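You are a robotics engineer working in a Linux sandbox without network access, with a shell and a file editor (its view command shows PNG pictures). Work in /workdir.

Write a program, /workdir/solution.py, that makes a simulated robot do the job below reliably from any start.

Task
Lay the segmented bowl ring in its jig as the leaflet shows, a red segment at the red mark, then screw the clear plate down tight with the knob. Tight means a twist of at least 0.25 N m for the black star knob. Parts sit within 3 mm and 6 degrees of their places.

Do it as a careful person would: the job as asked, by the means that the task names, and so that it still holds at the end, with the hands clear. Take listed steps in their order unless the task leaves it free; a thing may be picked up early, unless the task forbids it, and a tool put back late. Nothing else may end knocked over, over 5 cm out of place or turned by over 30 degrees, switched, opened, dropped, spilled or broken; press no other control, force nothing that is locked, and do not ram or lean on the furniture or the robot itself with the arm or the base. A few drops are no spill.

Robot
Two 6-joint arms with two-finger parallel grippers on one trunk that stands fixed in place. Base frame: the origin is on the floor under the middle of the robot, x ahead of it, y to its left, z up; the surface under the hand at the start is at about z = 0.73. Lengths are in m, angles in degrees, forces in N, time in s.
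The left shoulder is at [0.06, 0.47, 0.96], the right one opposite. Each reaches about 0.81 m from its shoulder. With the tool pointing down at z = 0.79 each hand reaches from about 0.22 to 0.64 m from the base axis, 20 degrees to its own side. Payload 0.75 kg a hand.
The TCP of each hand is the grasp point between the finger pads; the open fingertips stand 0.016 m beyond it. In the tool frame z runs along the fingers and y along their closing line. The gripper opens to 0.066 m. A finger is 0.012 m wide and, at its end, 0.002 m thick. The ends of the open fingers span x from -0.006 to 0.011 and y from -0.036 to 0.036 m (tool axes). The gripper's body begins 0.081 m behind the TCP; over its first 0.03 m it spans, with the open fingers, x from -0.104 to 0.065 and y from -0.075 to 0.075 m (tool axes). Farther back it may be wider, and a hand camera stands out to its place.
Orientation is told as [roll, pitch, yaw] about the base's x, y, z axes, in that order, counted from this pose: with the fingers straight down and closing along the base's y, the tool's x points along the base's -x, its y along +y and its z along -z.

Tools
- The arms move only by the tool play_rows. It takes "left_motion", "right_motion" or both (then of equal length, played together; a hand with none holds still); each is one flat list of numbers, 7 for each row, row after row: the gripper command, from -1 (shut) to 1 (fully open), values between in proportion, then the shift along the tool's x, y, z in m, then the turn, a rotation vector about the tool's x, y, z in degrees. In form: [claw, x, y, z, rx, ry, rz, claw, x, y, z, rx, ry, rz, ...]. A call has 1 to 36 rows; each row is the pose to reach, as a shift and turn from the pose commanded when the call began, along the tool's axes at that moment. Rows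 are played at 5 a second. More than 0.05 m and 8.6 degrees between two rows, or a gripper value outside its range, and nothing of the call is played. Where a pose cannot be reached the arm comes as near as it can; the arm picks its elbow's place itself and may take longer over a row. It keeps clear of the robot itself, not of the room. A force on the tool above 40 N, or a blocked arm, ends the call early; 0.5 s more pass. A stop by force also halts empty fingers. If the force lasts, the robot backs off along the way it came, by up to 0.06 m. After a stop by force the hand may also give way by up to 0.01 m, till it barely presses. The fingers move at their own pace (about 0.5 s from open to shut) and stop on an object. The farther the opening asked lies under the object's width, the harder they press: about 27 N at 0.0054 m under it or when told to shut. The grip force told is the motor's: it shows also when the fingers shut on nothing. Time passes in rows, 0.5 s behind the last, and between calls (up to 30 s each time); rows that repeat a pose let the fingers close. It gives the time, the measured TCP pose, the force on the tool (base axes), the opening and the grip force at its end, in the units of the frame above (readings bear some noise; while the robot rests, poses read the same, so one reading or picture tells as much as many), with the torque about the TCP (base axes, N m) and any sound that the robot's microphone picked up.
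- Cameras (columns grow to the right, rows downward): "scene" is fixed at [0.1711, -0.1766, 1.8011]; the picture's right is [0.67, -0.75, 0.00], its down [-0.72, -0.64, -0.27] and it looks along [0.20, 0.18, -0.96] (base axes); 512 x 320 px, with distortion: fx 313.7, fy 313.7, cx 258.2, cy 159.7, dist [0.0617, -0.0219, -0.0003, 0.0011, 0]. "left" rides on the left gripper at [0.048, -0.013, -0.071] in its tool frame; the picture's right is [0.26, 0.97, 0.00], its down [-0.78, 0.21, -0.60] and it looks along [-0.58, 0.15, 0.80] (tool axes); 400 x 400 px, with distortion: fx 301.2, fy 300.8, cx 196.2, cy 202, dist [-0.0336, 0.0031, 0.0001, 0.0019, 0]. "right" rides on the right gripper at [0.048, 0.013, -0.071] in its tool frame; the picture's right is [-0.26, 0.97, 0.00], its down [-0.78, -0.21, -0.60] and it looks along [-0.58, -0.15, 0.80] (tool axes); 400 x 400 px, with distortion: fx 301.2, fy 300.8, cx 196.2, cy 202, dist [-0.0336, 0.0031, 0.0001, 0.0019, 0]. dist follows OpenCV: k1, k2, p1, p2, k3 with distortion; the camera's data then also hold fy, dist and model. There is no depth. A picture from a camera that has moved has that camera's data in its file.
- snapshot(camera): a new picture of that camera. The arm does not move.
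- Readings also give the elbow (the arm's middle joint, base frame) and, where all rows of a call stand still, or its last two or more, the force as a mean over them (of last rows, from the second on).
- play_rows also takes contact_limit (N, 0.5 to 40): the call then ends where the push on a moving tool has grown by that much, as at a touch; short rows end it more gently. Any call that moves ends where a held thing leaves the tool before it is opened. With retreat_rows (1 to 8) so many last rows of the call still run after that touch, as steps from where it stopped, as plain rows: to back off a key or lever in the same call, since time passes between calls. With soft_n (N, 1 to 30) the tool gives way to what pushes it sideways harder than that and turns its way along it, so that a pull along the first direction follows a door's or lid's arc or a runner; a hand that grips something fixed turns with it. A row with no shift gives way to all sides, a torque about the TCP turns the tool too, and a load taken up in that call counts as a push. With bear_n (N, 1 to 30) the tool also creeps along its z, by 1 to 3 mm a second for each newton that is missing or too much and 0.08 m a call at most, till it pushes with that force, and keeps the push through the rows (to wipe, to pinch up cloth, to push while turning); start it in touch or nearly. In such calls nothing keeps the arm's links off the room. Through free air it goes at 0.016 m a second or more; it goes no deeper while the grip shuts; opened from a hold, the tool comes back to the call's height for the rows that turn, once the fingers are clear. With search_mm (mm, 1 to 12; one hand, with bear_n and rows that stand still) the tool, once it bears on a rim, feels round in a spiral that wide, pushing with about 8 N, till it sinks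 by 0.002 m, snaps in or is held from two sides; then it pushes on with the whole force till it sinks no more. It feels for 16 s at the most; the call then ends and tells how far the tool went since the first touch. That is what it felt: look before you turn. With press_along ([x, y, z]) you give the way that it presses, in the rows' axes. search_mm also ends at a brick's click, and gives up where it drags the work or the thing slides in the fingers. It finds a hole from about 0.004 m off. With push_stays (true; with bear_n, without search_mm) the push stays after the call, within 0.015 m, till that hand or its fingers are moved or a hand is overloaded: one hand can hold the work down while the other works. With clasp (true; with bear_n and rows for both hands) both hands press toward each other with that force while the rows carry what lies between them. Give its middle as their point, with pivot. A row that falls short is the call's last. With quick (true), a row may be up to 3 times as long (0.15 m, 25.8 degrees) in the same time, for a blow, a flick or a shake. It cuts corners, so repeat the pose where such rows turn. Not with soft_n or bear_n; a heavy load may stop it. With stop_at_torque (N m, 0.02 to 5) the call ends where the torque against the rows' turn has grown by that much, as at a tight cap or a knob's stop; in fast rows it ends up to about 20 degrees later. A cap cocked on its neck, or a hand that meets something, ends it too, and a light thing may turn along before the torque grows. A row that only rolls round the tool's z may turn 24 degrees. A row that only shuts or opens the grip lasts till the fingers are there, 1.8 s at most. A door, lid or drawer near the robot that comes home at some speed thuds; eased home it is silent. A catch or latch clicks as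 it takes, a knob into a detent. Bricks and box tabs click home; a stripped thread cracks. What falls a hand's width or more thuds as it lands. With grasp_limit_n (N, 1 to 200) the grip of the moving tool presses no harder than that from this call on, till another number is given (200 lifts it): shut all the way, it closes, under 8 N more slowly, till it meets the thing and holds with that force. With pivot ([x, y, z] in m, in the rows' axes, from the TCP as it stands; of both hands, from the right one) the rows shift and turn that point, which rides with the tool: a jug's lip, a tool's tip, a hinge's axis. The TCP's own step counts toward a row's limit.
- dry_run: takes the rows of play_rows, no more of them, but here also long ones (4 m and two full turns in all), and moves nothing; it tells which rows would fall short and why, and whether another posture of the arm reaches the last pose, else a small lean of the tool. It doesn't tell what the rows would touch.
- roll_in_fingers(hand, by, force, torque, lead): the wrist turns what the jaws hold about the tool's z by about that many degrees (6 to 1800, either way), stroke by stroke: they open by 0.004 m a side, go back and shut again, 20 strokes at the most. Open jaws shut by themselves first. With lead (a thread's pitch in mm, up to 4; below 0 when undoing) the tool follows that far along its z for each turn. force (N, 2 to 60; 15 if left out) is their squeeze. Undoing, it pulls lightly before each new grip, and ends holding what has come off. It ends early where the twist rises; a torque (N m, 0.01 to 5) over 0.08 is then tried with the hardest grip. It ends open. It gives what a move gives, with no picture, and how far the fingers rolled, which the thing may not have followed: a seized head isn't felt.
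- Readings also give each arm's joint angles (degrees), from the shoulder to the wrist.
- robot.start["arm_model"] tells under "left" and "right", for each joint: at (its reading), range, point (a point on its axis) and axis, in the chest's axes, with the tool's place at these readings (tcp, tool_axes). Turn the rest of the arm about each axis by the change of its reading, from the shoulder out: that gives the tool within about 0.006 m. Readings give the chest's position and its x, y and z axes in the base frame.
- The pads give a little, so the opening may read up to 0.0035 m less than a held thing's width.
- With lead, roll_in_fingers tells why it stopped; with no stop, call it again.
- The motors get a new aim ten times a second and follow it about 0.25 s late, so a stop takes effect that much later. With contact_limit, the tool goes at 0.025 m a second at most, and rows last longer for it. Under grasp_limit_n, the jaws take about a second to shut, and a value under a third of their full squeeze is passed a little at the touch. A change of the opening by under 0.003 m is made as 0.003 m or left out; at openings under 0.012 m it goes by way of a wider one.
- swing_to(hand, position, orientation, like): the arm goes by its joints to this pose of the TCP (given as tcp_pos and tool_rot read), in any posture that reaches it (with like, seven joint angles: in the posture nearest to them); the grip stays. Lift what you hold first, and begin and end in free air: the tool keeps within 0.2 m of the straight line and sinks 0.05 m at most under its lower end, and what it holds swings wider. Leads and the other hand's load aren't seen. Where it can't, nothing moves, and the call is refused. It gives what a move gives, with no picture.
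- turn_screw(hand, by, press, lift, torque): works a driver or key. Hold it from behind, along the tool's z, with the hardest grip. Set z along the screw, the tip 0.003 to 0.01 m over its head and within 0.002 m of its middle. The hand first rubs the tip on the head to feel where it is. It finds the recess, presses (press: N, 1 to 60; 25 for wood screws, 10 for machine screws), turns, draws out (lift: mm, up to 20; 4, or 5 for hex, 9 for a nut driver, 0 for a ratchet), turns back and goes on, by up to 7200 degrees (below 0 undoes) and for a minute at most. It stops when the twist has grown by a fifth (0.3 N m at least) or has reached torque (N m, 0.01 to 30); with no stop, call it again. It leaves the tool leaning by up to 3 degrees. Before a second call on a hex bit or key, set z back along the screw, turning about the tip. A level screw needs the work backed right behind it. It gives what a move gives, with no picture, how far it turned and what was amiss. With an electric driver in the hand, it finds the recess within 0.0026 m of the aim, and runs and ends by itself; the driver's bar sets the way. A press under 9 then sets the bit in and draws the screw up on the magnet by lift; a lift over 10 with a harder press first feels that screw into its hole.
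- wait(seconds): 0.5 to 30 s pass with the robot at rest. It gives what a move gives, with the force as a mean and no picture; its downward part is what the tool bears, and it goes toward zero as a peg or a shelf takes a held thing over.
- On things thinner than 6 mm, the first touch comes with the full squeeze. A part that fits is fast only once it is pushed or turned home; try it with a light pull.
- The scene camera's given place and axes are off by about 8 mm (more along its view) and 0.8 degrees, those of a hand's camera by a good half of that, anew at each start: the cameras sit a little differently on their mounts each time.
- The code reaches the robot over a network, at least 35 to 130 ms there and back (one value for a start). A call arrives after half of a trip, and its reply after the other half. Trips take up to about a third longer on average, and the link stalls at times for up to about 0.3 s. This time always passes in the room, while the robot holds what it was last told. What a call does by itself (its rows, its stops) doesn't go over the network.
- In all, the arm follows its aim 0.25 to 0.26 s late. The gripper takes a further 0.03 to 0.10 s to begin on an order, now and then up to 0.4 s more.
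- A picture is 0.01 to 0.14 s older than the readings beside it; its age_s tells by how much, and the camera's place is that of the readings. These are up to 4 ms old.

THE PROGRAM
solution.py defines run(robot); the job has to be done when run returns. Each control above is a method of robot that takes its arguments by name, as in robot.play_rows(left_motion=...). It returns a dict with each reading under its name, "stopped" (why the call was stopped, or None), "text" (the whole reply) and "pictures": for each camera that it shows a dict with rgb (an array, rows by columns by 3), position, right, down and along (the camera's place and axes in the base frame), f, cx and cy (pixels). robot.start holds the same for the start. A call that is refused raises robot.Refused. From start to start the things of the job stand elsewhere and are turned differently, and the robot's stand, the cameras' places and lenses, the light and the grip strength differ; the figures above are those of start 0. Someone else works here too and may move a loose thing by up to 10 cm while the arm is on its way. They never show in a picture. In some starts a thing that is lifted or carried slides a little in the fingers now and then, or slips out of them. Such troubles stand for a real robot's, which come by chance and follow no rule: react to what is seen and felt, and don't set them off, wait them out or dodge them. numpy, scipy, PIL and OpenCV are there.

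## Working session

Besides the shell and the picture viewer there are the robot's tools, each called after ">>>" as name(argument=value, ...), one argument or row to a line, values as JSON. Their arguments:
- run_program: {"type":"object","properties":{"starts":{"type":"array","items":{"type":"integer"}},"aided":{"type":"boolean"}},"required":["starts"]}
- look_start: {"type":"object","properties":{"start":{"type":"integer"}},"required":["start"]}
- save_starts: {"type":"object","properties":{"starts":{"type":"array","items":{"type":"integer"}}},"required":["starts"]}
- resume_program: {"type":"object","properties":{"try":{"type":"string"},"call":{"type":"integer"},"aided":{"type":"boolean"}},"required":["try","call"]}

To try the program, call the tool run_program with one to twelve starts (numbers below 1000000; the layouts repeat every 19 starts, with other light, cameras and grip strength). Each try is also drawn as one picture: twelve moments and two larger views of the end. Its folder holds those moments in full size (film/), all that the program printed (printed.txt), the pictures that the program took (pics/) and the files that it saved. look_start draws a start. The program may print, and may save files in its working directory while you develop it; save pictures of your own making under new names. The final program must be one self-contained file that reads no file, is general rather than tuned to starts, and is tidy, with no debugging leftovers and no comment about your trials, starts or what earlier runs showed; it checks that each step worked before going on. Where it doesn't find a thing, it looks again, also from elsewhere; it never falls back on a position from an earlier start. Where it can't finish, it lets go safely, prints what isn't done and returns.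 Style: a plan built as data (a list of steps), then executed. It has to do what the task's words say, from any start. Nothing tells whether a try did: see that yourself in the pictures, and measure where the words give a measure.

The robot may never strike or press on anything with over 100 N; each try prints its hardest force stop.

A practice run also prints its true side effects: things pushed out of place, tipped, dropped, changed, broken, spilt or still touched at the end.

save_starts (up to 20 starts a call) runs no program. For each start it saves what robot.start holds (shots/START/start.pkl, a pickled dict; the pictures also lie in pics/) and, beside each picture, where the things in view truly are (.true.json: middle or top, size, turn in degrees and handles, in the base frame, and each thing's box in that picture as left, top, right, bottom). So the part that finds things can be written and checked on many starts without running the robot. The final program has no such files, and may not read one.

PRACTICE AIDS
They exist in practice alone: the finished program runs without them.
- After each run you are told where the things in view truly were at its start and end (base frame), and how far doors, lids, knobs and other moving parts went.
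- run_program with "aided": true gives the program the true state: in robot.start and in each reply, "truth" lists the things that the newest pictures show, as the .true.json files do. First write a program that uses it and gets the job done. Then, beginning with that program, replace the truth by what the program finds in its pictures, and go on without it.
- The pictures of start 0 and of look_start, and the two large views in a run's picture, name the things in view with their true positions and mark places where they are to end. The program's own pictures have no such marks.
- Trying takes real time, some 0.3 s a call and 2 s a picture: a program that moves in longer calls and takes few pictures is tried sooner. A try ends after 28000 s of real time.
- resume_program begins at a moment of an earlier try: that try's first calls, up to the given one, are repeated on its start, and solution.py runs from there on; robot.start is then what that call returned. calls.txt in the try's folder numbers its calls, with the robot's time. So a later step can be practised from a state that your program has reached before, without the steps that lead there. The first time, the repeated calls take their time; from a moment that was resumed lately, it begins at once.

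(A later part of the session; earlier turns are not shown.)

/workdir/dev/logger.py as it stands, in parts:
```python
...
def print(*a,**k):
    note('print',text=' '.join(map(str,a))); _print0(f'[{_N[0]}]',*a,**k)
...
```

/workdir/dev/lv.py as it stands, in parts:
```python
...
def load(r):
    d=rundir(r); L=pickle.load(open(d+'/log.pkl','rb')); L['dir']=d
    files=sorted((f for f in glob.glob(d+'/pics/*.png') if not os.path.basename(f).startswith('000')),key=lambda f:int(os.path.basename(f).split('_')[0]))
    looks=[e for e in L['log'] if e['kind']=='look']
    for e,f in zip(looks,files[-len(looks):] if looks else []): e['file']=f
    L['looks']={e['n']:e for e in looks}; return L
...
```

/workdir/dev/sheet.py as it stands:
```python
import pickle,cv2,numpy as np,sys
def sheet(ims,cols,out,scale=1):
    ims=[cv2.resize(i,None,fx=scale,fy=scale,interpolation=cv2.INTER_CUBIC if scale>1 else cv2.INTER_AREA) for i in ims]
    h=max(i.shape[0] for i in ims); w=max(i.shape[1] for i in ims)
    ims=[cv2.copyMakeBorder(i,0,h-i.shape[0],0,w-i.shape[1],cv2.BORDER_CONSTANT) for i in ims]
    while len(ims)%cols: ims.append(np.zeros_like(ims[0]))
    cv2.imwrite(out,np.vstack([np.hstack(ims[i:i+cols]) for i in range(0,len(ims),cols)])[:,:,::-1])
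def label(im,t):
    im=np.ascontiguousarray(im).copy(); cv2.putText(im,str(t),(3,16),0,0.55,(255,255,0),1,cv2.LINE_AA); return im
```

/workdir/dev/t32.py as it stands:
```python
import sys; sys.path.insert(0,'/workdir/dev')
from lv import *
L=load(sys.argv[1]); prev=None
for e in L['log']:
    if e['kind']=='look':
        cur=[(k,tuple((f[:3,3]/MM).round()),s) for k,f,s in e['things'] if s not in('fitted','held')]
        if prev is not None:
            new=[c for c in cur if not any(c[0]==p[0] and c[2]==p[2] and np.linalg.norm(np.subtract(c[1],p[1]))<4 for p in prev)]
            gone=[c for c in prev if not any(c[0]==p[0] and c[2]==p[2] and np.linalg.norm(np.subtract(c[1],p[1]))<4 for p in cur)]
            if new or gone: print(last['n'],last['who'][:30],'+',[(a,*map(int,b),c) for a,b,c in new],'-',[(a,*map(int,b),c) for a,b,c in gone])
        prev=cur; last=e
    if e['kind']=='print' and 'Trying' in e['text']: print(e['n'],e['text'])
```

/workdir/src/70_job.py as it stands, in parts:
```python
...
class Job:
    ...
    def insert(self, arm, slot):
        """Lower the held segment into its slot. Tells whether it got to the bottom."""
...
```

>>> run_program(
  starts=[57,58,59,60,61,62,63,64,65,66,67,72],
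)

```text
start 57: the program ran to its end; ended at 1783 s after 778 calls; force stops 1, the hardest at 40 N; side effects: none; picture: runs/037_start57/film.png
truly, at the start (base frame, m): red segment middle [0.413, 0.228, 0.741], turned -36.0 degrees; pale segment middle [0.433, -0.177, 0.741], turned 179.0 degrees; dark segment middle [0.324, 0.092, 0.741], turned 24.0 degrees; pale segment middle [0.441, -0.25, 0.741], turned -165.0 degrees; red segment middle [0.431, -0.435, 0.741], turned -10.0 degrees; pale segment middle [0.365, 0.332, 0.741], turned -177.0 degrees; dark segment middle [0.312, -0.184, 0.741], turned -118.0 degrees; pale segment middle [0.326, 0.237, 0.741], turned -116.0 degrees; red segment middle [0.394, -0.32, 0.741], turned -87.0 degrees; pale segment middle [0.484, 0.345, 0.741], turned 109.0 degrees; dark segment middle [0.512, -0.364, 0.741], turned 144.0 degrees; pale segment middle [0.336, 0.017, 0.741], turned 8.0 degrees; clear press plate middle [0.532, 0.201, 0.742], turned -93.0 degrees; black star knob middle [0.55, -0.235, 0.742], turned -43.0 degrees; hardwood dowel middle [0.705, -0.127, 1.274], turned -90.0 degrees; hardwood dowel middle [0.7, -0.203, 1.272], turned -90.0 degrees
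truly, at the end (base frame, m): red segment middle [0.495, 0.004, 0.756], turned 151.0 degrees; pale segment middle [0.411, -0.081, 0.756], turned -60.0 degrees; dark segment middle [0.433, 0.004, 0.756], turned -150.0 degrees; pale segment middle [0.52, -0.079, 0.756], turned 61.0 degrees; red segment middle [0.498, -0.102, 0.756], turned 32.0 degrees; pale segment middle [0.465, -0.112, 0.756], turned 0.0 degrees; dark segment middle [0.527, -0.048, 0.756], turned 91.0 degrees; pale segment middle [0.464, 0.012, 0.756], turned -179.0 degrees; red segment middle [0.403, -0.049, 0.756], turned -90.0 degrees; pale segment middle [0.411, -0.019, 0.756], turned -120.0 degrees; dark segment middle [0.434, -0.104, 0.756], turned -30.0 degrees; pale segment middle [0.518, -0.017, 0.756], turned 121.0 degrees; clear press plate middle [0.465, -0.049, 0.779], turned 164.0 degrees; black star knob middle [0.464, -0.05, 0.803], turned -73.0 degrees; dark wooden button middle [0.365, 0.53, 0.749], turned -90.0 degrees; brass cap nut middle [0.365, 0.575, 0.758], turned -90.0 degrees
[383] Trying again: the pale part was not where it had been
[617] Trying again: the knob is not between the fingers
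[648] Trying again: the knob is not between the fingers
[775] twist 0.52 at 96 [ 0.23  0.73 54.41] 61.0 0.037
calls 778 t 1783.4 cpu 107

start 58: the program ran to its end; ended at 1174 s after 558 calls; force stops 0; side effects: none; picture: runs/037_start58/film.png
truly, at the start (base frame, m): red segment middle [0.38, 0.241, 0.741], turned -134.0 degrees; pale segment middle [0.404, -0.244, 0.741], turned 80.0 degrees; dark segment middle [0.285, -0.012, 0.741], turned 150.0 degrees; pale segment middle [0.328, -0.231, 0.741], turned 175.0 degrees; red segment middle [0.406, -0.348, 0.741], turned 41.0 degrees; pale segment middle [0.291, 0.358, 0.741], turned 16.0 degrees; dark segment middle [0.252, -0.256, 0.741], turned -157.0 degrees; red segment middle [0.256, -0.413, 0.741], turned 157.0 degrees; pale segment middle [0.313, 0.238, 0.741], turned -138.0 degrees; dark segment middle [0.303, -0.331, 0.741], turned -88.0 degrees; clear press plate middle [0.549, 0.249, 0.742], turned 108.0 degrees; black star knob middle [0.468, -0.263, 0.742], turned 63.0 degrees; ring leaflet middle [0.634, -0.082, 0.863], turned -90.0 degrees; timber offcut middle [0.65, 0.19, 1.28], turned -94.0 degrees; timber offcut middle [0.65, 0.105, 1.282], turned -91.0 degrees; timber offcut middle [0.65, -0.065, 1.277], turned -85.0 degrees
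truly, at the end (base frame, m): red segment middle [0.446, 0.003, 0.756], turned 150.0 degrees; pale segment middle [0.469, -0.08, 0.756], turned 60.0 degrees; dark segment middle [0.477, -0.05, 0.756], turned 90.0 degrees; pale segment middle [0.414, -0.112, 0.756], turned 0.0 degrees; red segment middle [0.353, -0.049, 0.756], turned -90.0 degrees; dark segment middle [0.384, 0.004, 0.756], turned -150.0 degrees; pale segment middle [0.361, -0.081, 0.756], turned -60.0 degrees; red segment middle [0.446, -0.104, 0.756], turned 30.0 degrees; pale segment middle [0.469, -0.019, 0.756], turned 120.0 degrees; dark segment middle [0.384, -0.103, 0.756], turned -30.0 degrees; pale segment middle [0.361, -0.019, 0.756], turned -120.0 degrees; clear press plate middle [0.415, -0.051, 0.779], turned 52.0 degrees; black star knob middle [0.416, -0.05, 0.803], turned 77.0 degrees; dark wooden button middle [0.315, 0.53, 0.749], turned -90.0 degrees; brass cap nut middle [0.315, 0.575, 0.758], turned -90.0 degrees; brass ferrule middle [0.315, 0.622, 0.757], turned -90.0 degrees
[555] twist 0.46 at 22 [-2.63  2.82 54.12] 61.0 0.0372
calls 558 t 1173.7 cpu 27

start 59: the program ran to its end; ended at 1337 s after 600 calls; force stops 0; side effects: none; picture: runs/037_start59/film.png
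truly, at the start (base frame, m): red segment middle [0.362, 0.146, 0.741], turned -96.0 degrees; pale segment middle [0.291, -0.206, 0.741], turned -124.0 degrees; dark segment middle [0.302, -0.13, 0.741], turned -111.0 degrees; pale segment middle [0.421, -0.233, 0.741], turned -116.0 degrees; red segment middle [0.385, -0.423, 0.741], turned 135.0 degrees; pale segment middle [0.403, 0.301, 0.741], turned -2.0 degrees; dark segment middle [0.349, -0.251, 0.741], turned -68.0 degrees; pale segment middle [0.288, 0.2, 0.741], turned 171.0 degrees; red segment middle [0.291, -0.441, 0.741], turned -50.0 degrees; pale segment middle [0.288, 0.116, 0.741], turned -80.0 degrees; dark segment middle [0.502, -0.405, 0.741], turned -122.0 degrees; pale segment middle [0.336, 0.043, 0.741], turned -116.0 degrees; clear press plate middle [0.543, 0.186, 0.742], turned -111.0 degrees; black star knob middle [0.456, -0.308, 0.742], turned 135.0 degrees; ring leaflet middle [0.668, -0.176, 0.863], turned -90.0 degrees
truly, at the end (base frame, m): red segment middle [0.497, -0.047, 0.756], turned 150.0 degrees; pale segment middle [0.465, -0.038, 0.756], turned 180.0 degrees; dark segment middle [0.435, -0.046, 0.756], turned -150.0 degrees; pale segment middle [0.519, -0.07, 0.756], turned 120.0 degrees; red segment middle [0.403, -0.099, 0.756], turned -90.0 degrees; pale segment middle [0.411, -0.13, 0.756], turned -60.0 degrees; dark segment middle [0.434, -0.153, 0.756], turned -30.0 degrees; pale segment middle [0.412, -0.068, 0.756], turned -120.0 degrees; red segment middle [0.496, -0.154, 0.756], turned 30.0 degrees; pale segment middle [0.464, -0.162, 0.756], turned 0.0 degrees; dark segment middle [0.527, -0.1, 0.756], turned 90.0 degrees; pale segment middle [0.519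, -0.131, 0.756], turned 60.0 degrees; clear press plate middle [0.464, -0.101, 0.779], turned 72.0 degrees; black star knob middle [0.466, -0.1, 0.803], turned 128.0 degrees; dark wooden button middle [0.365, 0.48, 0.749], turned -90.0 degrees; brass cap nut middle [0.365, 0.525, 0.758], turned -90.0 degrees
[280] Trying again: the pale part was not where it had been
[597] twist 0.49 at 32 [ 0.03  0.67 55.16] 61.0 0.0369
calls 600 t 1337.2 cpu 47

start 60: the program ran to its end; ended at 1409 s after 629 calls; force stops 0; side effects: none; picture: runs/037_start60/film.png
truly, at the start (base frame, m): red segment middle [0.451, 0.214, 0.741], turned 14.0 degrees; pale segment middle [0.367, -0.035, 0.741], turned -81.0 degrees; dark segment middle [0.435, 0.151, 0.741], turned -108.0 degrees; pale segment middle [0.343, -0.211, 0.741], turned 35.0 degrees; red segment middle [0.424, -0.293, 0.741], turned -10.0 degrees; pale segment middle [0.472, 0.395, 0.741], turned -52.0 degrees; dark segment middle [0.338, -0.151, 0.741], turned 24.0 degrees; pale segment middle [0.44, 0.314, 0.741], turned 109.0 degrees; red segment middle [0.319, -0.338, 0.741], turned 137.0 degrees; pale segment middle [0.625, 0.354, 0.741], turned -110.0 degrees; dark segment middle [0.517, -0.242, 0.741], turned 138.0 degrees; pale segment middle [0.344, 0.054, 0.741], turned 66.0 degrees; clear press plate middle [0.567, 0.237, 0.742], turned -90.0 degrees; black star knob middle [0.416, -0.209, 0.742], turned 105.0 degrees; ring leaflet middle [0.741, -0.103, 0.863], turned -100.0 degrees
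truly, at the end (base frame, m): red segment middle [0.546, 0.053, 0.756], turned 150.0 degrees; pale segment middle [0.569, -0.03, 0.756], turned 60.0 degrees; dark segment middle [0.577, 0.001, 0.756], turned 90.0 degrees; pale segment middle [0.515, -0.062, 0.756], turned 0.0 degrees; red segment middle [0.453, 0.001, 0.756], turned -90.0 degrees; pale segment middle [0.461, 0.031, 0.756], turned -120.0 degrees; dark segment middle [0.484, 0.053, 0.756], turned -150.0 degrees; pale segment middle [0.516, 0.061, 0.756], turned -180.0 degrees; red segment middle [0.547, -0.053, 0.756], turned 29.0 degrees; pale segment middle [0.461, -0.03, 0.756], turned -60.0 degrees; dark segment middle [0.484, -0.054, 0.756], turned -30.0 degrees; pale segment middle [0.569, 0.031, 0.756], turned 120.0 degrees; clear press plate middle [0.516, 0.001, 0.779], turned -22.0 degrees; black star knob middle [0.514, 0.0, 0.803], turned -79.0 degrees; fittings block middle [0.415, 0.65, 0.74], turned -90.0 degrees; pale cross head middle [0.565, 0.595, 0.753], turned -12.0 degrees
[626] twist 0.52 at 13 [ 1.41 -0.54 63.77] 61.0 0.037
calls 629 t 1409.2 cpu 34

start 61: the program ran to its end; ended at 1309 s after 587 calls; force stops 0; side effects: none; picture: runs/037_start61/film.png
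truly, at the start (base frame, m): red segment middle [0.412, 0.199, 0.741], turned 46.0 degrees; pale segment middle [0.412, -0.2, 0.741], turned 26.0 degrees; dark segment middle [0.352, 0.093, 0.741], turned -112.0 degrees; pale segment middle [0.372, -0.278, 0.741], turned 167.0 degrees; red segment middle [0.408, -0.403, 0.741], turned -119.0 degrees; pale segment middle [0.335, 0.248, 0.741], turned -155.0 degrees; dark segment middle [0.305, -0.166, 0.741], turned -27.0 degrees; pale segment middle [0.303, 0.173, 0.741], turned 139.0 degrees; red segment middle [0.339, -0.415, 0.741], turned -81.0 degrees; pale segment middle [0.404, 0.314, 0.741], turned 34.0 degrees; dark segment middle [0.435, -0.283, 0.741], turned 79.0 degrees; pale segment middle [0.425, 0.102, 0.741], turned 78.0 degrees; clear press plate middle [0.543, 0.198, 0.742], turned -90.0 degrees; black star knob middle [0.558, -0.276, 0.742], turned 175.0 degrees; dark wooden button middle [0.365, 0.53, 0.749], turned -90.0 degrees; hardwood dowel middle [0.705, -0.127, 1.274], turned -90.0 degrees
truly, at the end (base frame, m): red segment middle [0.496, 0.004, 0.756], turned 150.0 degrees; pale segment middle [0.519, -0.081, 0.756], turned 60.0 degrees; dark segment middle [0.433, 0.004, 0.756], turned -150.0 degrees; pale segment middle [0.464, -0.112, 0.756], turned 0.0 degrees; red segment middle [0.403, -0.049, 0.756], turned -90.0 degrees; pale segment middle [0.465, 0.012, 0.756], turned 180.0 degrees; dark segment middle [0.434, -0.103, 0.756], turned -30.0 degrees; pale segment middle [0.411, -0.019, 0.756], turned -120.0 degrees; red segment middle [0.495, -0.104, 0.756], turned 30.0 degrees; pale segment middle [0.411, -0.081, 0.756], turned -60.0 degrees; dark segment middle [0.527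, -0.049, 0.756], turned 90.0 degrees; pale segment middle [0.519, -0.018, 0.756], turned 120.0 degrees; clear press plate middle [0.466, -0.05, 0.779], turned -77.0 degrees; black star knob middle [0.465, -0.049, 0.803], turned -150.0 degrees; dark wooden button middle [0.365, 0.53, 0.749], turned -90.0 degrees; brass cap nut middle [0.365, 0.575, 0.758], turned -90.0 degrees
[349] Trying again: the right arm stopped: stopped in row 6 (right hand): the held thing left the tool; the commanded pose is now the measured one
[584] twist 0.45 at 22 [-0.77  1.95 58.26] 61.0 0.0376
calls 587 t 1309.3 cpu 32

start 62: the program ran to its end; ended at 1328 s after 644 calls; force stops 0; side effects: none; picture: runs/037_start62/film.png
truly, at the start (base frame, m): red segment middle [0.415, 0.152, 0.741], turned -111.0 degrees; pale segment middle [0.245, -0.08, 0.741], turned 64.0 degrees; dark segment middle [0.339, 0.081, 0.741], turned 64.0 degrees; pale segment middle [0.29, -0.22, 0.741], turned -108.0 degrees; red segment middle [0.457, -0.272, 0.741], turned -166.0 degrees; pale segment middle [0.262, 0.277, 0.741], turned -65.0 degrees; dark segment middle [0.301, -0.322, 0.741], turned -48.0 degrees; pale segment middle [0.253, 0.209, 0.741], turned -108.0 degrees; red segment middle [0.3, -0.449, 0.741], turned -137.0 degrees; pale segment middle [0.492, 0.196, 0.741], turned -15.0 degrees; dark segment middle [0.387, -0.243, 0.741], turned 77.0 degrees; pale segment middle [0.292, 0.003, 0.741], turned -84.0 degrees; clear press plate middle [0.634, 0.223, 0.742], turned -26.0 degrees; black star knob middle [0.455, -0.208, 0.742], turned 5.0 degrees; ring leaflet middle [0.645, -0.115, 0.863], turned -87.0 degrees; hardwood dowel middle [0.65, -0.203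, 1.272], turned -90.0 degrees
truly, at the end (base frame, m): red segment middle [0.446, 0.004, 0.756], turned 150.0 degrees; pale segment middle [0.362, -0.018, 0.756], turned -121.0 degrees; dark segment middle [0.385, 0.004, 0.756], turned -151.0 degrees; pale segment middle [0.468, -0.08, 0.756], turned 60.0 degrees; red segment middle [0.353, -0.048, 0.756], turned -91.0 degrees; pale segment middle [0.416, 0.012, 0.756], turned 180.0 degrees; dark segment middle [0.383, -0.103, 0.756], turned -30.0 degrees; pale segment middle [0.416, -0.112, 0.756], turned 0.0 degrees; red segment middle [0.446, -0.103, 0.756], turned 30.0 degrees; pale segment middle [0.469, -0.018, 0.756], turned 120.0 degrees; dark segment middle [0.477, -0.049, 0.756], turned 90.0 degrees; pale segment middle [0.361, -0.081, 0.756], turned -60.0 degrees; clear press plate middle [0.414, -0.05, 0.779], turned -85.0 degrees; black star knob middle [0.415, -0.051, 0.803], turned -34.0 degrees; dark wooden button middle [0.315, 0.53, 0.749], turned -90.0 degrees; brass cap nut middle [0.315, 0.575, 0.758], turned -90.0 degrees
[380] Trying again: the pale segment does not go into its slot
[641] twist 0.45 at 61 [ 1.14 -0.58 62.79] 61.0 0.0374
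calls 644 t 1327.7 cpu 33

start 63: the program ran to its end; ended at 1315 s after 634 calls; force stops 0; side effects: none; picture: runs/037_start63/film.png
truly, at the start (base frame, m): red segment middle [0.462, 0.092, 0.741], turned -91.0 degrees; pale segment middle [0.467, -0.222, 0.741], turned 71.0 degrees; dark segment middle [0.335, -0.12, 0.741], turned -143.0 degrees; pale segment middle [0.384, -0.315, 0.741], turned -143.0 degrees; red segment middle [0.572, -0.477, 0.741], turned -153.0 degrees; pale segment middle [0.412, 0.168, 0.741], turned 23.0 degrees; dark segment middle [0.337, -0.241, 0.741], turned -10.0 degrees; pale segment middle [0.338, 0.136, 0.741], turned 45.0 degrees; red segment middle [0.415, -0.441, 0.741], turned -97.0 degrees; pale segment middle [0.449, 0.255, 0.741], turned -102.0 degrees; dark segment middle [0.359, -0.405, 0.741], turned -153.0 degrees; pale segment middle [0.406, 0.061, 0.741], turned -42.0 degrees; clear press plate middle [0.599, 0.173, 0.742], turned -143.0 degrees; black star knob middle [0.537, -0.271, 0.742], turned 91.0 degrees
truly, at the end (base frame, m): red segment middle [0.545, -0.047, 0.756], turned 150.0 degrees; pale segment middle [0.568, -0.07, 0.756], turned 120.0 degrees; dark segment middle [0.577, -0.1, 0.756], turned 90.0 degrees; pale segment middle [0.569, -0.131, 0.756], turned 60.0 degrees; red segment middle [0.547, -0.153, 0.756], turned 30.0 degrees; pale segment middle [0.462, -0.068, 0.756], turned -120.0 degrees; dark segment middle [0.484, -0.046, 0.756], turned -150.0 degrees; pale segment middle [0.516, -0.162, 0.756], turned 0.0 degrees; red segment middle [0.453, -0.099, 0.756], turned -90.0 degrees; pale segment middle [0.461, -0.13, 0.756], turned -60.0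 degrees; dark segment middle [0.483, -0.153, 0.756], turned -31.0 degrees; pale segment middle [0.515, -0.038, 0.756], turned 180.0 degrees; clear press plate middle [0.515, -0.101, 0.779], turned 165.0 degrees; black star knob middle [0.516, -0.1, 0.803], turned 99.0 degrees; dark wooden button middle [0.415, 0.48, 0.749], turned -90.0 degrees; brass cap nut middle [0.415, 0.525, 0.758], turned -90.0 degrees
[495] Trying again: the knob is not between the fingers
[564] Trying again: the knob is not between the fingers
[631] twist 0.49 at 45 [-0.33  1.16 54.83] 61.0 0.0369
calls 634 t 1315.3 cpu 40

start 64: the program ran to its end; ended at 1770 s after 756 calls; force stops 0; side effects: none; picture: runs/037_start64/film.png
truly, at the start (base frame, m): red segment middle [0.456, 0.231, 0.741], turned -114.0 degrees; pale segment middle [0.494, -0.175, 0.741], turned -144.0 degrees; dark segment middle [0.35, 0.041, 0.741], turned -53.0 degrees; pale segment middle [0.347, -0.246, 0.741], turned 65.0 degrees; red segment middle [0.425, -0.381, 0.741], turned -27.0 degrees; pale segment middle [0.339, 0.284, 0.741], turned -57.0 degrees; dark segment middle [0.347, -0.049, 0.741], turned -142.0 degrees; pale segment middle [0.514, 0.129, 0.741], turned 21.0 degrees; red segment middle [0.358, -0.357, 0.741], turned 105.0 degrees; pale segment middle [0.454, 0.367, 0.741], turned -104.0 degrees; dark segment middle [0.604, -0.225, 0.741], turned 120.0 degrees; pale segment middle [0.405, 0.159, 0.741], turned -140.0 degrees; clear press plate middle [0.601, 0.293, 0.742], turned -93.0 degrees; black star knob middle [0.584, -0.126, 0.742], turned -95.0 degrees; dark wooden button middle [0.415, 0.58, 0.749], turned -90.0 degrees; pale cross head middle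 [0.565, 0.595, 0.753], turned -12.0 degrees
truly, at the end (base frame, m): red segment middle [0.453, 0.001, 0.756], turned -90.0 degrees; pale segment middle [0.515, -0.062, 0.756], turned 0.0 degrees; dark segment middle [0.484, -0.054, 0.756], turned -30.0 degrees; pale segment middle [0.569, -0.031, 0.756], turned 60.0 degrees; red segment middle [0.547, -0.053, 0.756], turned 30.0 degrees; pale segment middle [0.516, 0.062, 0.756], turned 179.0 degrees; dark segment middle [0.577, -0.001, 0.756], turned 90.0 degrees; pale segment middle [0.462, -0.032, 0.756], turned -61.0 degrees; red segment middle [0.547, 0.053, 0.756], turned 150.0 degrees; pale segment middle [0.462, 0.032, 0.756], turned -120.0 degrees; dark segment middle [0.484, 0.054, 0.756], turned -150.0 degrees; pale segment middle [0.569, 0.03, 0.756], turned 120.0 degrees; clear press plate middle [0.516, 0.0, 0.779], turned -22.0 degrees; black star knob middle [0.514, 0.0, 0.803], turned -135.0 degrees; dark wooden button middle [0.415, 0.58, 0.749], turned -90.0 degrees; brass cap nut middle [0.415, 0.625, 0.758], turned -90.0 degrees
[305] Trying again: the dark part was not where it had been
[753] twist 0.56 at 22 [ 2.93 -0.87 65.98] 61.0 0.0374
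calls 756 t 1769.5 cpu 101

start 65: the program ran to its end; ended at 1183 s after 562 calls; force stops 0; side effects: none; picture: runs/037_start65/film.png
truly, at the start (base frame, m): red segment middle [0.43, 0.334, 0.741], turned -146.0 degrees; pale segment middle [0.333, -0.1, 0.741], turned 45.0 degrees; dark segment middle [0.276, 0.102, 0.741], turned -88.0 degrees; pale segment middle [0.32, -0.17, 0.741], turned 11.0 degrees; red segment middle [0.459, -0.178, 0.741], turned 8.0 degrees; pale segment middle [0.3, 0.463, 0.741], turned -53.0 degrees; dark segment middle [0.289, -0.025, 0.741], turned 123.0 degrees; pale segment middle [0.328, 0.353, 0.741], turned 85.0 degrees; red segment middle [0.301, -0.253, 0.741], turned 145.0 degrees; pale segment middle [0.342, 0.292, 0.741], turned 75.0 degrees; dark segment middle [0.451, -0.104, 0.741], turned 161.0 degrees; pale segment middle [0.392, 0.18, 0.741], turned -40.0 degrees; clear press plate middle [0.568, 0.318, 0.742], turned -98.0 degrees; black star knob middle [0.517, -0.137, 0.742], turned -86.0 degrees; dark wooden button middle [0.365, 0.63, 0.749], turned -90.0 degrees; pale cross head middle [0.515, 0.645, 0.753], turned -12.0 degrees
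truly, at the end (base frame, m): red segment middle [0.403, 0.051, 0.756], turned -90.0 degrees; pale segment middle [0.464, -0.012, 0.756], turned 0.0 degrees; dark segment middle [0.434, -0.004, 0.756], turned -30.0 degrees; pale segment middle [0.518, 0.019, 0.756], turned 60.0 degrees; red segment middle [0.496, -0.004, 0.756], turned 30.0 degrees; pale segment middle [0.412, 0.019, 0.756], turned -60.0 degrees; dark segment middle [0.527, 0.049, 0.756], turned 90.0 degrees; pale segment middle [0.412, 0.082, 0.756], turned -120.0 degrees; red segment middle [0.497, 0.103, 0.756], turned 150.0 degrees; pale segment middle [0.465, 0.112, 0.756], turned 180.0 degrees; dark segment middle [0.434, 0.104, 0.756], turned -150.0 degrees; pale segment middle [0.519, 0.081, 0.756], turned 120.0 degrees; clear press plate middle [0.465, 0.05, 0.779], turned 129.0 degrees; black star knob middle [0.466, 0.05, 0.803], turned 54.0 degrees; dark wooden button middle [0.365, 0.63, 0.749], turned -90.0 degrees; fittings block middle [0.365, 0.7, 0.74], turned -90.0 degrees
[559] twist 0.45 at 198 [ 1.87  0.78 54.99] 61.0 0.0369
calls 562 t 1183.4 cpu 28

start 66: the program ran to its end; ended at 1299 s after 620 calls; force stops 0; side effects: none; picture: runs/037_start66/film.png
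truly, at the start (base frame, m): red segment middle [0.365, 0.115, 0.741], turned 153.0 degrees; pale segment middle [0.312, -0.185, 0.741], turned -22.0 degrees; dark segment middle [0.311, -0.061, 0.741], turned 13.0 degrees; pale segment middle [0.374, -0.321, 0.741], turned -108.0 degrees; red segment middle [0.377, -0.507, 0.741], turned -53.0 degrees; pale segment middle [0.276, 0.124, 0.741], turned 17.0 degrees; dark segment middle [0.296, -0.33, 0.741], turned 97.0 degrees; pale segment middle [0.377, -0.005, 0.741], turned -1.0 degrees; red segment middle [0.478, -0.461, 0.741], turned 88.0 degrees; pale segment middle [0.374, 0.285, 0.741], turned 121.0 degrees; dark segment middle [0.424, -0.276, 0.741], turned -81.0 degrees; pale segment middle [0.355, 0.049, 0.741], turned -83.0 degrees; clear press plate middle [0.537, 0.1, 0.742], turned -90.0 degrees; black star knob middle [0.569, -0.346, 0.742], turned -99.0 degrees; pale cross head middle [0.515, 0.445, 0.753], turned -12.0 degrees; hardwood dowel middle [0.705, -0.227, 1.274], turned -90.0 degrees
truly, at the end (base frame, m): red segment middle [0.497, -0.097, 0.756], turned 149.0 degrees; pale segment middle [0.519, -0.12, 0.756], turned 120.0 degrees; dark segment middle [0.434, -0.204, 0.756], turned -30.0 degrees; pale segment middle [0.519, -0.181, 0.756], turned 60.0 degrees; red segment middle [0.497, -0.203, 0.756], turned 30.0 degrees; pale segment middle [0.412, -0.118, 0.756], turned -120.0 degrees; dark segment middle [0.436, -0.096, 0.756], turned -150.0 degrees; pale segment middle [0.467, -0.088, 0.756], turned 179.0 degrees; red segment middle [0.403, -0.15, 0.756], turned -90.0 degrees; pale segment middle [0.412, -0.181, 0.756], turned -60.0 degrees; dark segment middle [0.527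, -0.15, 0.756], turned 90.0 degrees; pale segment middle [0.466, -0.212, 0.756], turned 0.0 degrees; clear press plate middle [0.465, -0.15, 0.779], turned 94.0 degrees; black star knob middle [0.464, -0.15, 0.803], turned -111.0 degrees; brass cap nut middle [0.365, 0.475, 0.758], turned -90.0 degrees; brass ferrule middle [0.365, 0.522, 0.757], turned -90.0 degrees
[617] twist 0.45 at 47 [ 1.18 -0.35 67.28] 61.0 0.0367
calls 620 t 1299.3 cpu 33

start 67: the program ran to its end; ended at 1222 s after 581 calls; force stops 0; side effects: none; picture: runs/037_start67/film.png
truly, at the start (base frame, m): red segment middle [0.343, 0.082, 0.741], turned 5.0 degrees; pale segment middle [0.358, -0.303, 0.741], turned -135.0 degrees; dark segment middle [0.221, 0.086, 0.741], turned 135.0 degrees; pale segment middle [0.358, -0.23, 0.741], turned 16.0 degrees; red segment middle [0.411, -0.43, 0.741], turned -179.0 degrees; pale segment middle [0.333, 0.242, 0.741], turned -84.0 degrees; dark segment middle [0.252, -0.202, 0.741], turned -148.0 degrees; pale segment middle [0.241, 0.161, 0.741], turned -64.0 degrees; red segment middle [0.252, -0.455, 0.741], turned 65.0 degrees; pale segment middle [0.333, 0.181, 0.741], turned -74.0 degrees; dark segment middle [0.343, -0.367, 0.741], turned 47.0 degrees; pale segment middle [0.281, 0.019, 0.741], turned 179.0 degrees; clear press plate middle [0.468, 0.083, 0.742], turned -85.0 degrees; black star knob middle [0.489, -0.349, 0.742], turned -139.0 degrees; timber offcut middle [0.65, 0.14, 1.28], turned -94.0 degrees; ring leaflet middle [0.684, -0.1, 0.863], turned -90.0 degrees
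truly, at the end (base frame, m): red segment middle [0.446, -0.046, 0.756], turned 150.0 degrees; pale segment middle [0.469, -0.07, 0.756], turned 120.0 degrees; dark segment middle [0.384, -0.046, 0.756], turned -150.0 degrees; pale segment middle [0.414, -0.162, 0.756], turned 0.0 degrees; red segment middle [0.353, -0.099, 0.756], turned -90.0 degrees; pale segment middle [0.362, -0.069, 0.756], turned -120.0 degrees; dark segment middle [0.383, -0.153, 0.756], turned -30.0 degrees; pale segment middle [0.361, -0.131, 0.756], turned -60.0 degrees; red segment middle [0.446, -0.154, 0.756], turned 30.0 degrees; pale segment middle [0.415, -0.039, 0.756], turned 180.0 degrees; dark segment middle [0.477, -0.101, 0.756], turned 90.0 degrees; pale segment middle [0.468, -0.132, 0.756], turned 60.0 degrees; clear press plate middle [0.414, -0.1, 0.779], turned 110.0 degrees; black star knob middle [0.415, -0.099, 0.803], turned -160.0 degrees; dark wooden button middle [0.315, 0.48, 0.749], turned -90.0 degrees; brass cap nut middle [0.315, 0.525, 0.758], turned -90.0 degrees
[101] Trying again: the red part lies otherwise than it seemed
[578] twist 0.47 at 16 [ 0.71 -0.37 63.71] 61.0 0.0385
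calls 581 t 1221.6 cpu 28

start 72: the program ran to its end; ended at 1315 s after 617 calls; force stops 0; side effects: none; picture: runs/037_start72/film.png
truly, at the start (base frame, m): red segment middle [0.398, 0.043, 0.741], turned -61.0 degrees; pale segment middle [0.564, -0.289, 0.741], turned 149.0 degrees; dark segment middle [0.366, -0.154, 0.741], turned -89.0 degrees; pale segment middle [0.386, -0.364, 0.741], turned 178.0 degrees; red segment middle [0.53, -0.525, 0.741], turned -25.0 degrees; pale segment middle [0.358, 0.177, 0.741], turned -85.0 degrees; dark segment middle [0.37, -0.222, 0.741], turned 170.0 degrees; pale segment middle [0.376, 0.123, 0.741], turned 1.0 degrees; red segment middle [0.383, -0.488, 0.741], turned 165.0 degrees; pale segment middle [0.531, 0.229, 0.741], turned -75.0 degrees; dark segment middle [0.485, -0.414, 0.741], turned 58.0 degrees; pale segment middle [0.459, 0.005, 0.741], turned 99.0 degrees; clear press plate middle [0.58, 0.091, 0.742], turned -81.0 degrees; black star knob middle [0.464, -0.283, 0.742], turned 13.0 degrees
truly, at the end (base frame, m): red segment middle [0.546, -0.096, 0.756], turned 150.0 degrees; pale segment middle [0.568, -0.119, 0.756], turned 120.0 degrees; dark segment middle [0.577, -0.15, 0.756], turned 90.0 degrees; pale segment middle [0.569, -0.181, 0.756], turned 60.0 degrees; red segment middle [0.453, -0.149, 0.756], turned -90.0 degrees; pale segment middle [0.462, -0.118, 0.756], turned -120.0 degrees; dark segment middle [0.484, -0.204, 0.756], turned -30.0 degrees; pale segment middle [0.515, -0.088, 0.756], turned 180.0 degrees; red segment middle [0.547, -0.203, 0.756], turned 30.0 degrees; pale segment middle [0.461, -0.18, 0.756], turned -60.0 degrees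; dark segment middle [0.484, -0.096, 0.756], turned -150.0 degrees; pale segment middle [0.515, -0.212, 0.756], turned 0.0 degrees; clear press plate middle [0.514, -0.15, 0.779], turned 127.0 degrees; black star knob middle [0.514, -0.15, 0.803], turned -112.0 degrees; brass cap nut middle [0.415, 0.475, 0.758], turned -90.0 degrees; dark wooden button middle [0.415, 0.43, 0.749], turned -90.0 degrees
[614] twist 0.45 at 13 [-0.35 -0.57 66.46] 61.0 0.0373
calls 617 t 1314.7 cpu 34
```

```bash
cd /workdir; for s in 57 64; do echo == $s; python3 dev/t32.py 037_start$s | grep -v "pick<fetch.* + \[\] " | cut -c1-260; done; for s in 57 58 59 60 61 62 63 64 65 66 67 72; do python3 - <<E
import sys; sys.path.insert(0,'/workdir/dev')
from lv import *
L=load('037_start$s'); lk=[e for e in L['log'] if e['kind']=='look']
p=[e for e in lk if 'pick' in e['who']][0]
print($s,'survey looks',sum('survey' in e['who'] for e in lk),'search looks',sum('search' in e['who'] for e in lk),'things',len(p['things']),[k for k,f,s in p['things'] if s!='loose'])
E
done
```

```text
== 57
51 look_at<looks<survey<attempt + [('red', -69, -271, 11, 'loose'), ('dark', -151, -134, 11, 'loose'), ('dark', 49, -315, 11, 'loose'), ('pale', -30, -128, 11, 'loose'), ('pale', -23, -200, 11, 'loose'), ('knob', 89, -185, -1, 'loose')] - [('knob', 0, 0, 0, 'l
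54 look_at<looks<survey<attempt + [('red', -53, 277, 10, 'loose'), ('dark', -143, 141, 10, 'loose'), ('pale', -131, 66, 11, 'loose'), ('pale', -141, 286, 11, 'loose'), ('plate', 65, 249, 1, 'loose')] - [('dark', 0, 0, 0, 'lost'), ('plate', 0, 0, 0, 'lost')]
56 look_at<looks<survey<attempt + [('pale', -104, 381, 12, 'loose'), ('pale', 14, 394, 12, 'loose')] - [('pale', 0, 0, 0, 'lost'), ('pale', 0, 0, 0, 'lost')]
59 look_at<looks<survey<attempt + [('red', -31, -387, 11, 'loose')] - [('red', 0, 0, 0, 'lost')]
64 look_at<looks<survey<attempt + [('dark', -145, 142, 10, 'lost'), ('knob', -141, 135, 0, 'loose')] - [('dark', -145, 142, 10, 'loose')]
70 look_at<looks<survey<attempt + [('dark', -140, 143, 11, 'loose'), ('plate', 69, 251, 1, 'loose'), ('knob', -141, 135, 0, 'lost')] - [('dark', -145, 142, 10, 'lost'), ('plate', 63, 251, 0, 'loose'), ('knob', -141, 135, 0, 'loose')]
81 look_at<looks<survey<attempt + [('red', -55, 281, 10, 'loose'), ('plate', 65, 254, 0, 'loose')] - [('red', -54, 277, 11, 'loose'), ('plate', 69, 251, 1, 'loose')]
95 look_at<looks<survey<attempt + [('dark', -142, 139, 10, 'loose')] - [('dark', -140, 143, 11, 'loose')]
171 look_at<looks<search<gather + [('red', -56, 280, 10, 'loose')] - [('red', -55, 276, 10, 'loose')]
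174 look_at<looks<search<gather + [('red', -30, -386, 11, 'loose')] - [('red', -34, -387, 11, 'loose')]
199 look_at<looks<search<gather + [('plate', 67, 253, 0, 'loose')] - [('plate', 63, 253, 0, 'loose')]
204 look_at<looks<search<gather + [('knob', -141, 135, 0, 'missing')] - [('knob', -141, 135, 0, 'lost')]
315 put_down<fetch<lay<attempt + [('dark', -142, 139, 11, 'loose')] - []
383 Trying again: the pale part was not where it had been
383 pick<fetch<lay<attempt + [('pale', -143, 285, 11, 'lost')] - [('pale', -143, 285, 11, 'loose')]
386 look_at<looks<search<gather + [('pale', -193, 292, 12, 'loose')] - [('pale', -143, 285, 11, 'lost')]
416 put_down<fetch<lay<attempt + [('pale', -172, 168, 11, 'loose')] - []
481 put_down<fetch<lay<attempt + [('pale', -28, -156, 11, 'loose')] - []
515 put_down<fetch<thread_plate<at + [('plate', -184, 156, 0, 'loose')] - []
617 Trying again: the knob is not between the fingers
648 Trying again: the knob is not between the fingers
== 64
52 look_at<looks<survey<attempt + [('dark', -168, -49, 11, 'loose'), ('dark', 90, -225, 10, 'loose'), ('pale', -21, -176, 11, 'loose'), ('pale', -168, -247, 11, 'loose')] - []
55 look_at<looks<survey<attempt + [('red', -59, 231, 11, 'loose'), ('dark', -165, 41, 10, 'loose'), ('pale', -1, 129, 11, 'loose'), ('pale', -110, 160, 12, 'loose'), ('pale', -176, 284, 12, 'loose'), ('plate', 87, 294, 0, 'loose')] - [('dark', 0, 0, 0, 'lost')
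60 look_at<looks<survey<attempt + [('red', -90, -381, 12, 'loose')] - []
63 look_at<looks<survey<attempt + [('pale', -60, 368, 12, 'loose')] - [('pale', 0, 0, 0, 'lost')]
101 look_at<looks<survey<attempt + [('knob', 71, -126, 0, 'loose')] - [('knob', 0, 0, 0, 'lost')]
151 look_at<looks<search<gather + [('red', -157, -357, 11, 'loose')] - [('red', 0, 0, 0, 'lost')]
199 put_down<fetch<lay<attempt + [('red', -184, -144, 11, 'loose')] - []
237 put_down<fetch<lay<attempt + [('dark', -168, -48, 11, 'loose')] - []
298 put_down<fetch<lay<attempt + [('dark', -148, -96, 11, 'loose')] - []
305 Trying again: the dark part was not where it had been
305 pick<fetch<lay<attempt + [('dark', -148, -96, 11, 'lost')] - [('dark', -148, -96, 11, 'loose')]
311 look_at<looks<search<gather + [('dark', -196, -184, 11, 'loose')] - [('dark', -148, -96, 11, 'lost')]
57 survey looks 28 search looks 31 things 15 ['knob']
58 survey looks 8 search looks 0 things 14 []
59 survey looks 12 search looks 1 things 14 []
60 survey looks 11 search looks 0 things 14 []
61 survey looks 8 search looks 1 things 14 []
62 survey looks 10 search looks 0 things 14 []
63 survey looks 10 search looks 0 things 14 []
64 survey looks 28 search looks 11 things 14 []
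65 survey looks 8 search looks 0 things 14 []
66 survey looks 8 search looks 0 things 14 []
67 survey looks 8 search looks 0 things 14 []
72 survey looks 8 search looks 0 things 14 []
```

```bash
cd /workdir && python3 dev/lv.py 037_start63 470 500 | cut -c1-170; python3 - <<'E'
import sys; sys.path.insert(0,'/workdir/dev')
from lv import *
for r in ('037_start63','037_start57'):
    L=load(r); o=[]
    for e in L['log']:
        if e['kind']=='call' and 'screw_down' in e['who'] and 'grip' in e['who']:
            k=[k for k in e['args'] if 'motion' in k][0]; s=k.split('_')[0]
            if e['args'][k][0]==-1: o.append((e['n'],round(e['r'][s+'_grip_width']*1e3,1)))
    print(r,o)
E
```

```text
470 r screw_down<attempt<run<run             at [ 6.5  2.5 88.7] miss [ 1.  -1.3  0.2  3.5  4.1 11.9] 
472 r stroke<screw_down<attempt<run          at [ 4.9 -4.3 87.8] miss [ 0.2 -0.8  0.   3.2 -1.5 13. ] 
472 PRINT twist -0.01 at 30 [ 3.32 -1.47 76.77] 65.7 0.0369
473 r stroke<screw_down<attempt<run          at [ 2.  -5.7 87.5] miss [ 0.1 -0.7  0.2  1.9 -2.4 12.8] 
473 PRINT twist 0.03 at 60 [ 1.99 -2.34 76.49] 65.6 0.0369
474 r stroke<screw_down<attempt<run          at [-0.8 -5.1 86.8] miss [-0.2  0.   0.2  0.7 -2.2 12.2] 
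474 PRINT twist 0.03 at 90 [ 0.72 -2.22 75.77] 65.5 0.0369
475 r stroke<screw_down<attempt<run          at [-3.3 -3.7 86.7] miss [-0.1 -0.2  0.1 -0.5 -1.9 12.2] 
475 PRINT twist -0.01 at 120 [-0.49 -1.93 75.66] 65.4 0.0369
476 r stroke<screw_down<attempt<run          at [-4.6 -1.2 86. ] miss [-0.3  0.2  0.2 -1.3 -1.1 11.6] 
476 PRINT twist -0.02 at 150 [-1.31 -1.13 74.97] 65.3 0.0369
477 r stroke<screw_down<attempt<run          at [-4.4  1.5 86.1] miss [ 0.1  0.   0.1 -1.5 -0.1 11.8] 
477 PRINT twist -0.02 at 180 [-1.49 -0.03 75.1 ] 65.2 0.0369
478 r stroke<screw_down<attempt<run          at [-2.9  4.1 86. ] miss [ 0.2 -0.1  0.1 -1.2  1.3 11.8] 
478 PRINT twist -0.05 at 210 [-1.13  1.33 75.  ] 65.1 0.0369
479 r stroke<screw_down<attempt<run          at [-2.3  4.6 86. ] miss [ 0.3 -0.2  0.2 -1.1  1.6 11.9] 
479 PRINT twist -0.04 at 220 [-1.03  1.61 75.01] 65.0 0.0369
482 r screw_down<attempt<run<run             at [ 3.  -0.3 84.7] miss [ 0.3 -0.5 -0.1  0.1  1.2  8.7] 
484 r stroke<screw_down<attempt<run          at [ 2.9 -1.6 84.6] miss [ 0.4 -0.5  0.1  1.1  1.2 10.6] 
484 PRINT twist -0.02 at 30 [ 1.24  1.31 73.63] 64.9 0.0369
485 r stroke<screw_down<attempt<run          at [ 1.7 -2.6 84.5] miss [ 0.3 -0.6  0.2  1.6  0.7 10.6] 
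485 PRINT twist -0.02 at 60 [ 1.66  0.78 73.54] 64.8 0.0369
486 r stroke<screw_down<attempt<run          at [ 0.4 -2.6 84.2] miss [ 0.3 -0.8  0.2  1.9  0.3 10.4] 
486 PRINT twist 0.03 at 90 [ 2.04  0.37 73.27] 64.7 0.0369
487 r stroke<screw_down<attempt<run          at [-1.1 -2.2 84.1] miss [ 0.1 -0.6  0.3  1.7 -0.4 10.3] 
487 PRINT twist 0.02 at 120 [ 1.83 -0.39 73.09] 64.6 0.0369
488 r stroke<screw_down<attempt<run          at [-1.9 -1.  83.9] miss [-0.1 -0.4  0.4  1.4 -0.9 10.2] 
488 PRINT twist 0.01 at 150 [ 1.44 -0.89 72.89] 64.5 0.0369
489 r stroke<screw_down<attempt<run          at [-2.3  0.3 83.4] miss [ 0.2 -0.5  0.   0.6 -1.2  9.9] 
489 PRINT twist 0.00 at 180 [ 0.72 -1.18 72.46] 64.4 0.0369
490 r stroke<screw_down<attempt<run          at [-1.5  1.8 83. ] miss [-0.2  0.1  0.2  0.3 -1.   9.6] 
490 PRINT twist 0.05 at 210 [ 0.29 -0.99 72.05] 64.3 0.0369
491 r stroke<screw_down<attempt<run          at [-1.5  2.  82.8] miss [ 0.2 -0.4  0.2 -0.2 -1.   9.5] 
491 PRINT twist 0.01 at 220 [-0.14 -0.98 71.83] 64.3 0.0369
494 r screw_down<attempt<run<run             at [ 6.8  2.4 90. ] miss [ 1.1 -1.2  0.1  3.9  4.  14.8] 
495 PRINT Trying again: the knob is not between the fingers
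496 PRINT screw right 0.0 219.99999999999997
497 r travel<screw_down<attempt<run          at [-1.5 -7.  93.6] miss [ -1.1   1.2   0.1  -4.4  -5.5 -13.7] 
498 r LOOK screw_down<attempt<run<run open 56.1
498   fit jig_edges sight_jig<screw_down<atte 75 0.81 d [-0.1 -0.  -0.   0.2  0.2  0.1]
498   fit jig_edges sight_jig<screw_down<atte 73 0.89 d [-0.  -0.  -0.   0.2  0.1  0. ]
499 r glide<screw_down<attempt<run           at [ 2.  -2.  89.9] miss [-0.2  0.2  0.  -0.9 -0.5 -3.3] 
500 r glide<screw_down<attempt<run           at [ 2.5 -1.3 78.2] miss [ 0.1  0.   0.  -0.4  0.3 -1.1] 
037_start63 [(447, 37.5), (459, 37.2), (471, 36.9), (483, 36.9), (495, 0.0), (502, 37.5), (514, 37.5), (538, 37.8), (564, 0.0), (571, 37.8), (597, 37.5), (623, 36.9)]Traceback (most recent call last):
  File "<stdin>", line 7, in <module>
IndexError: list index out of range
```

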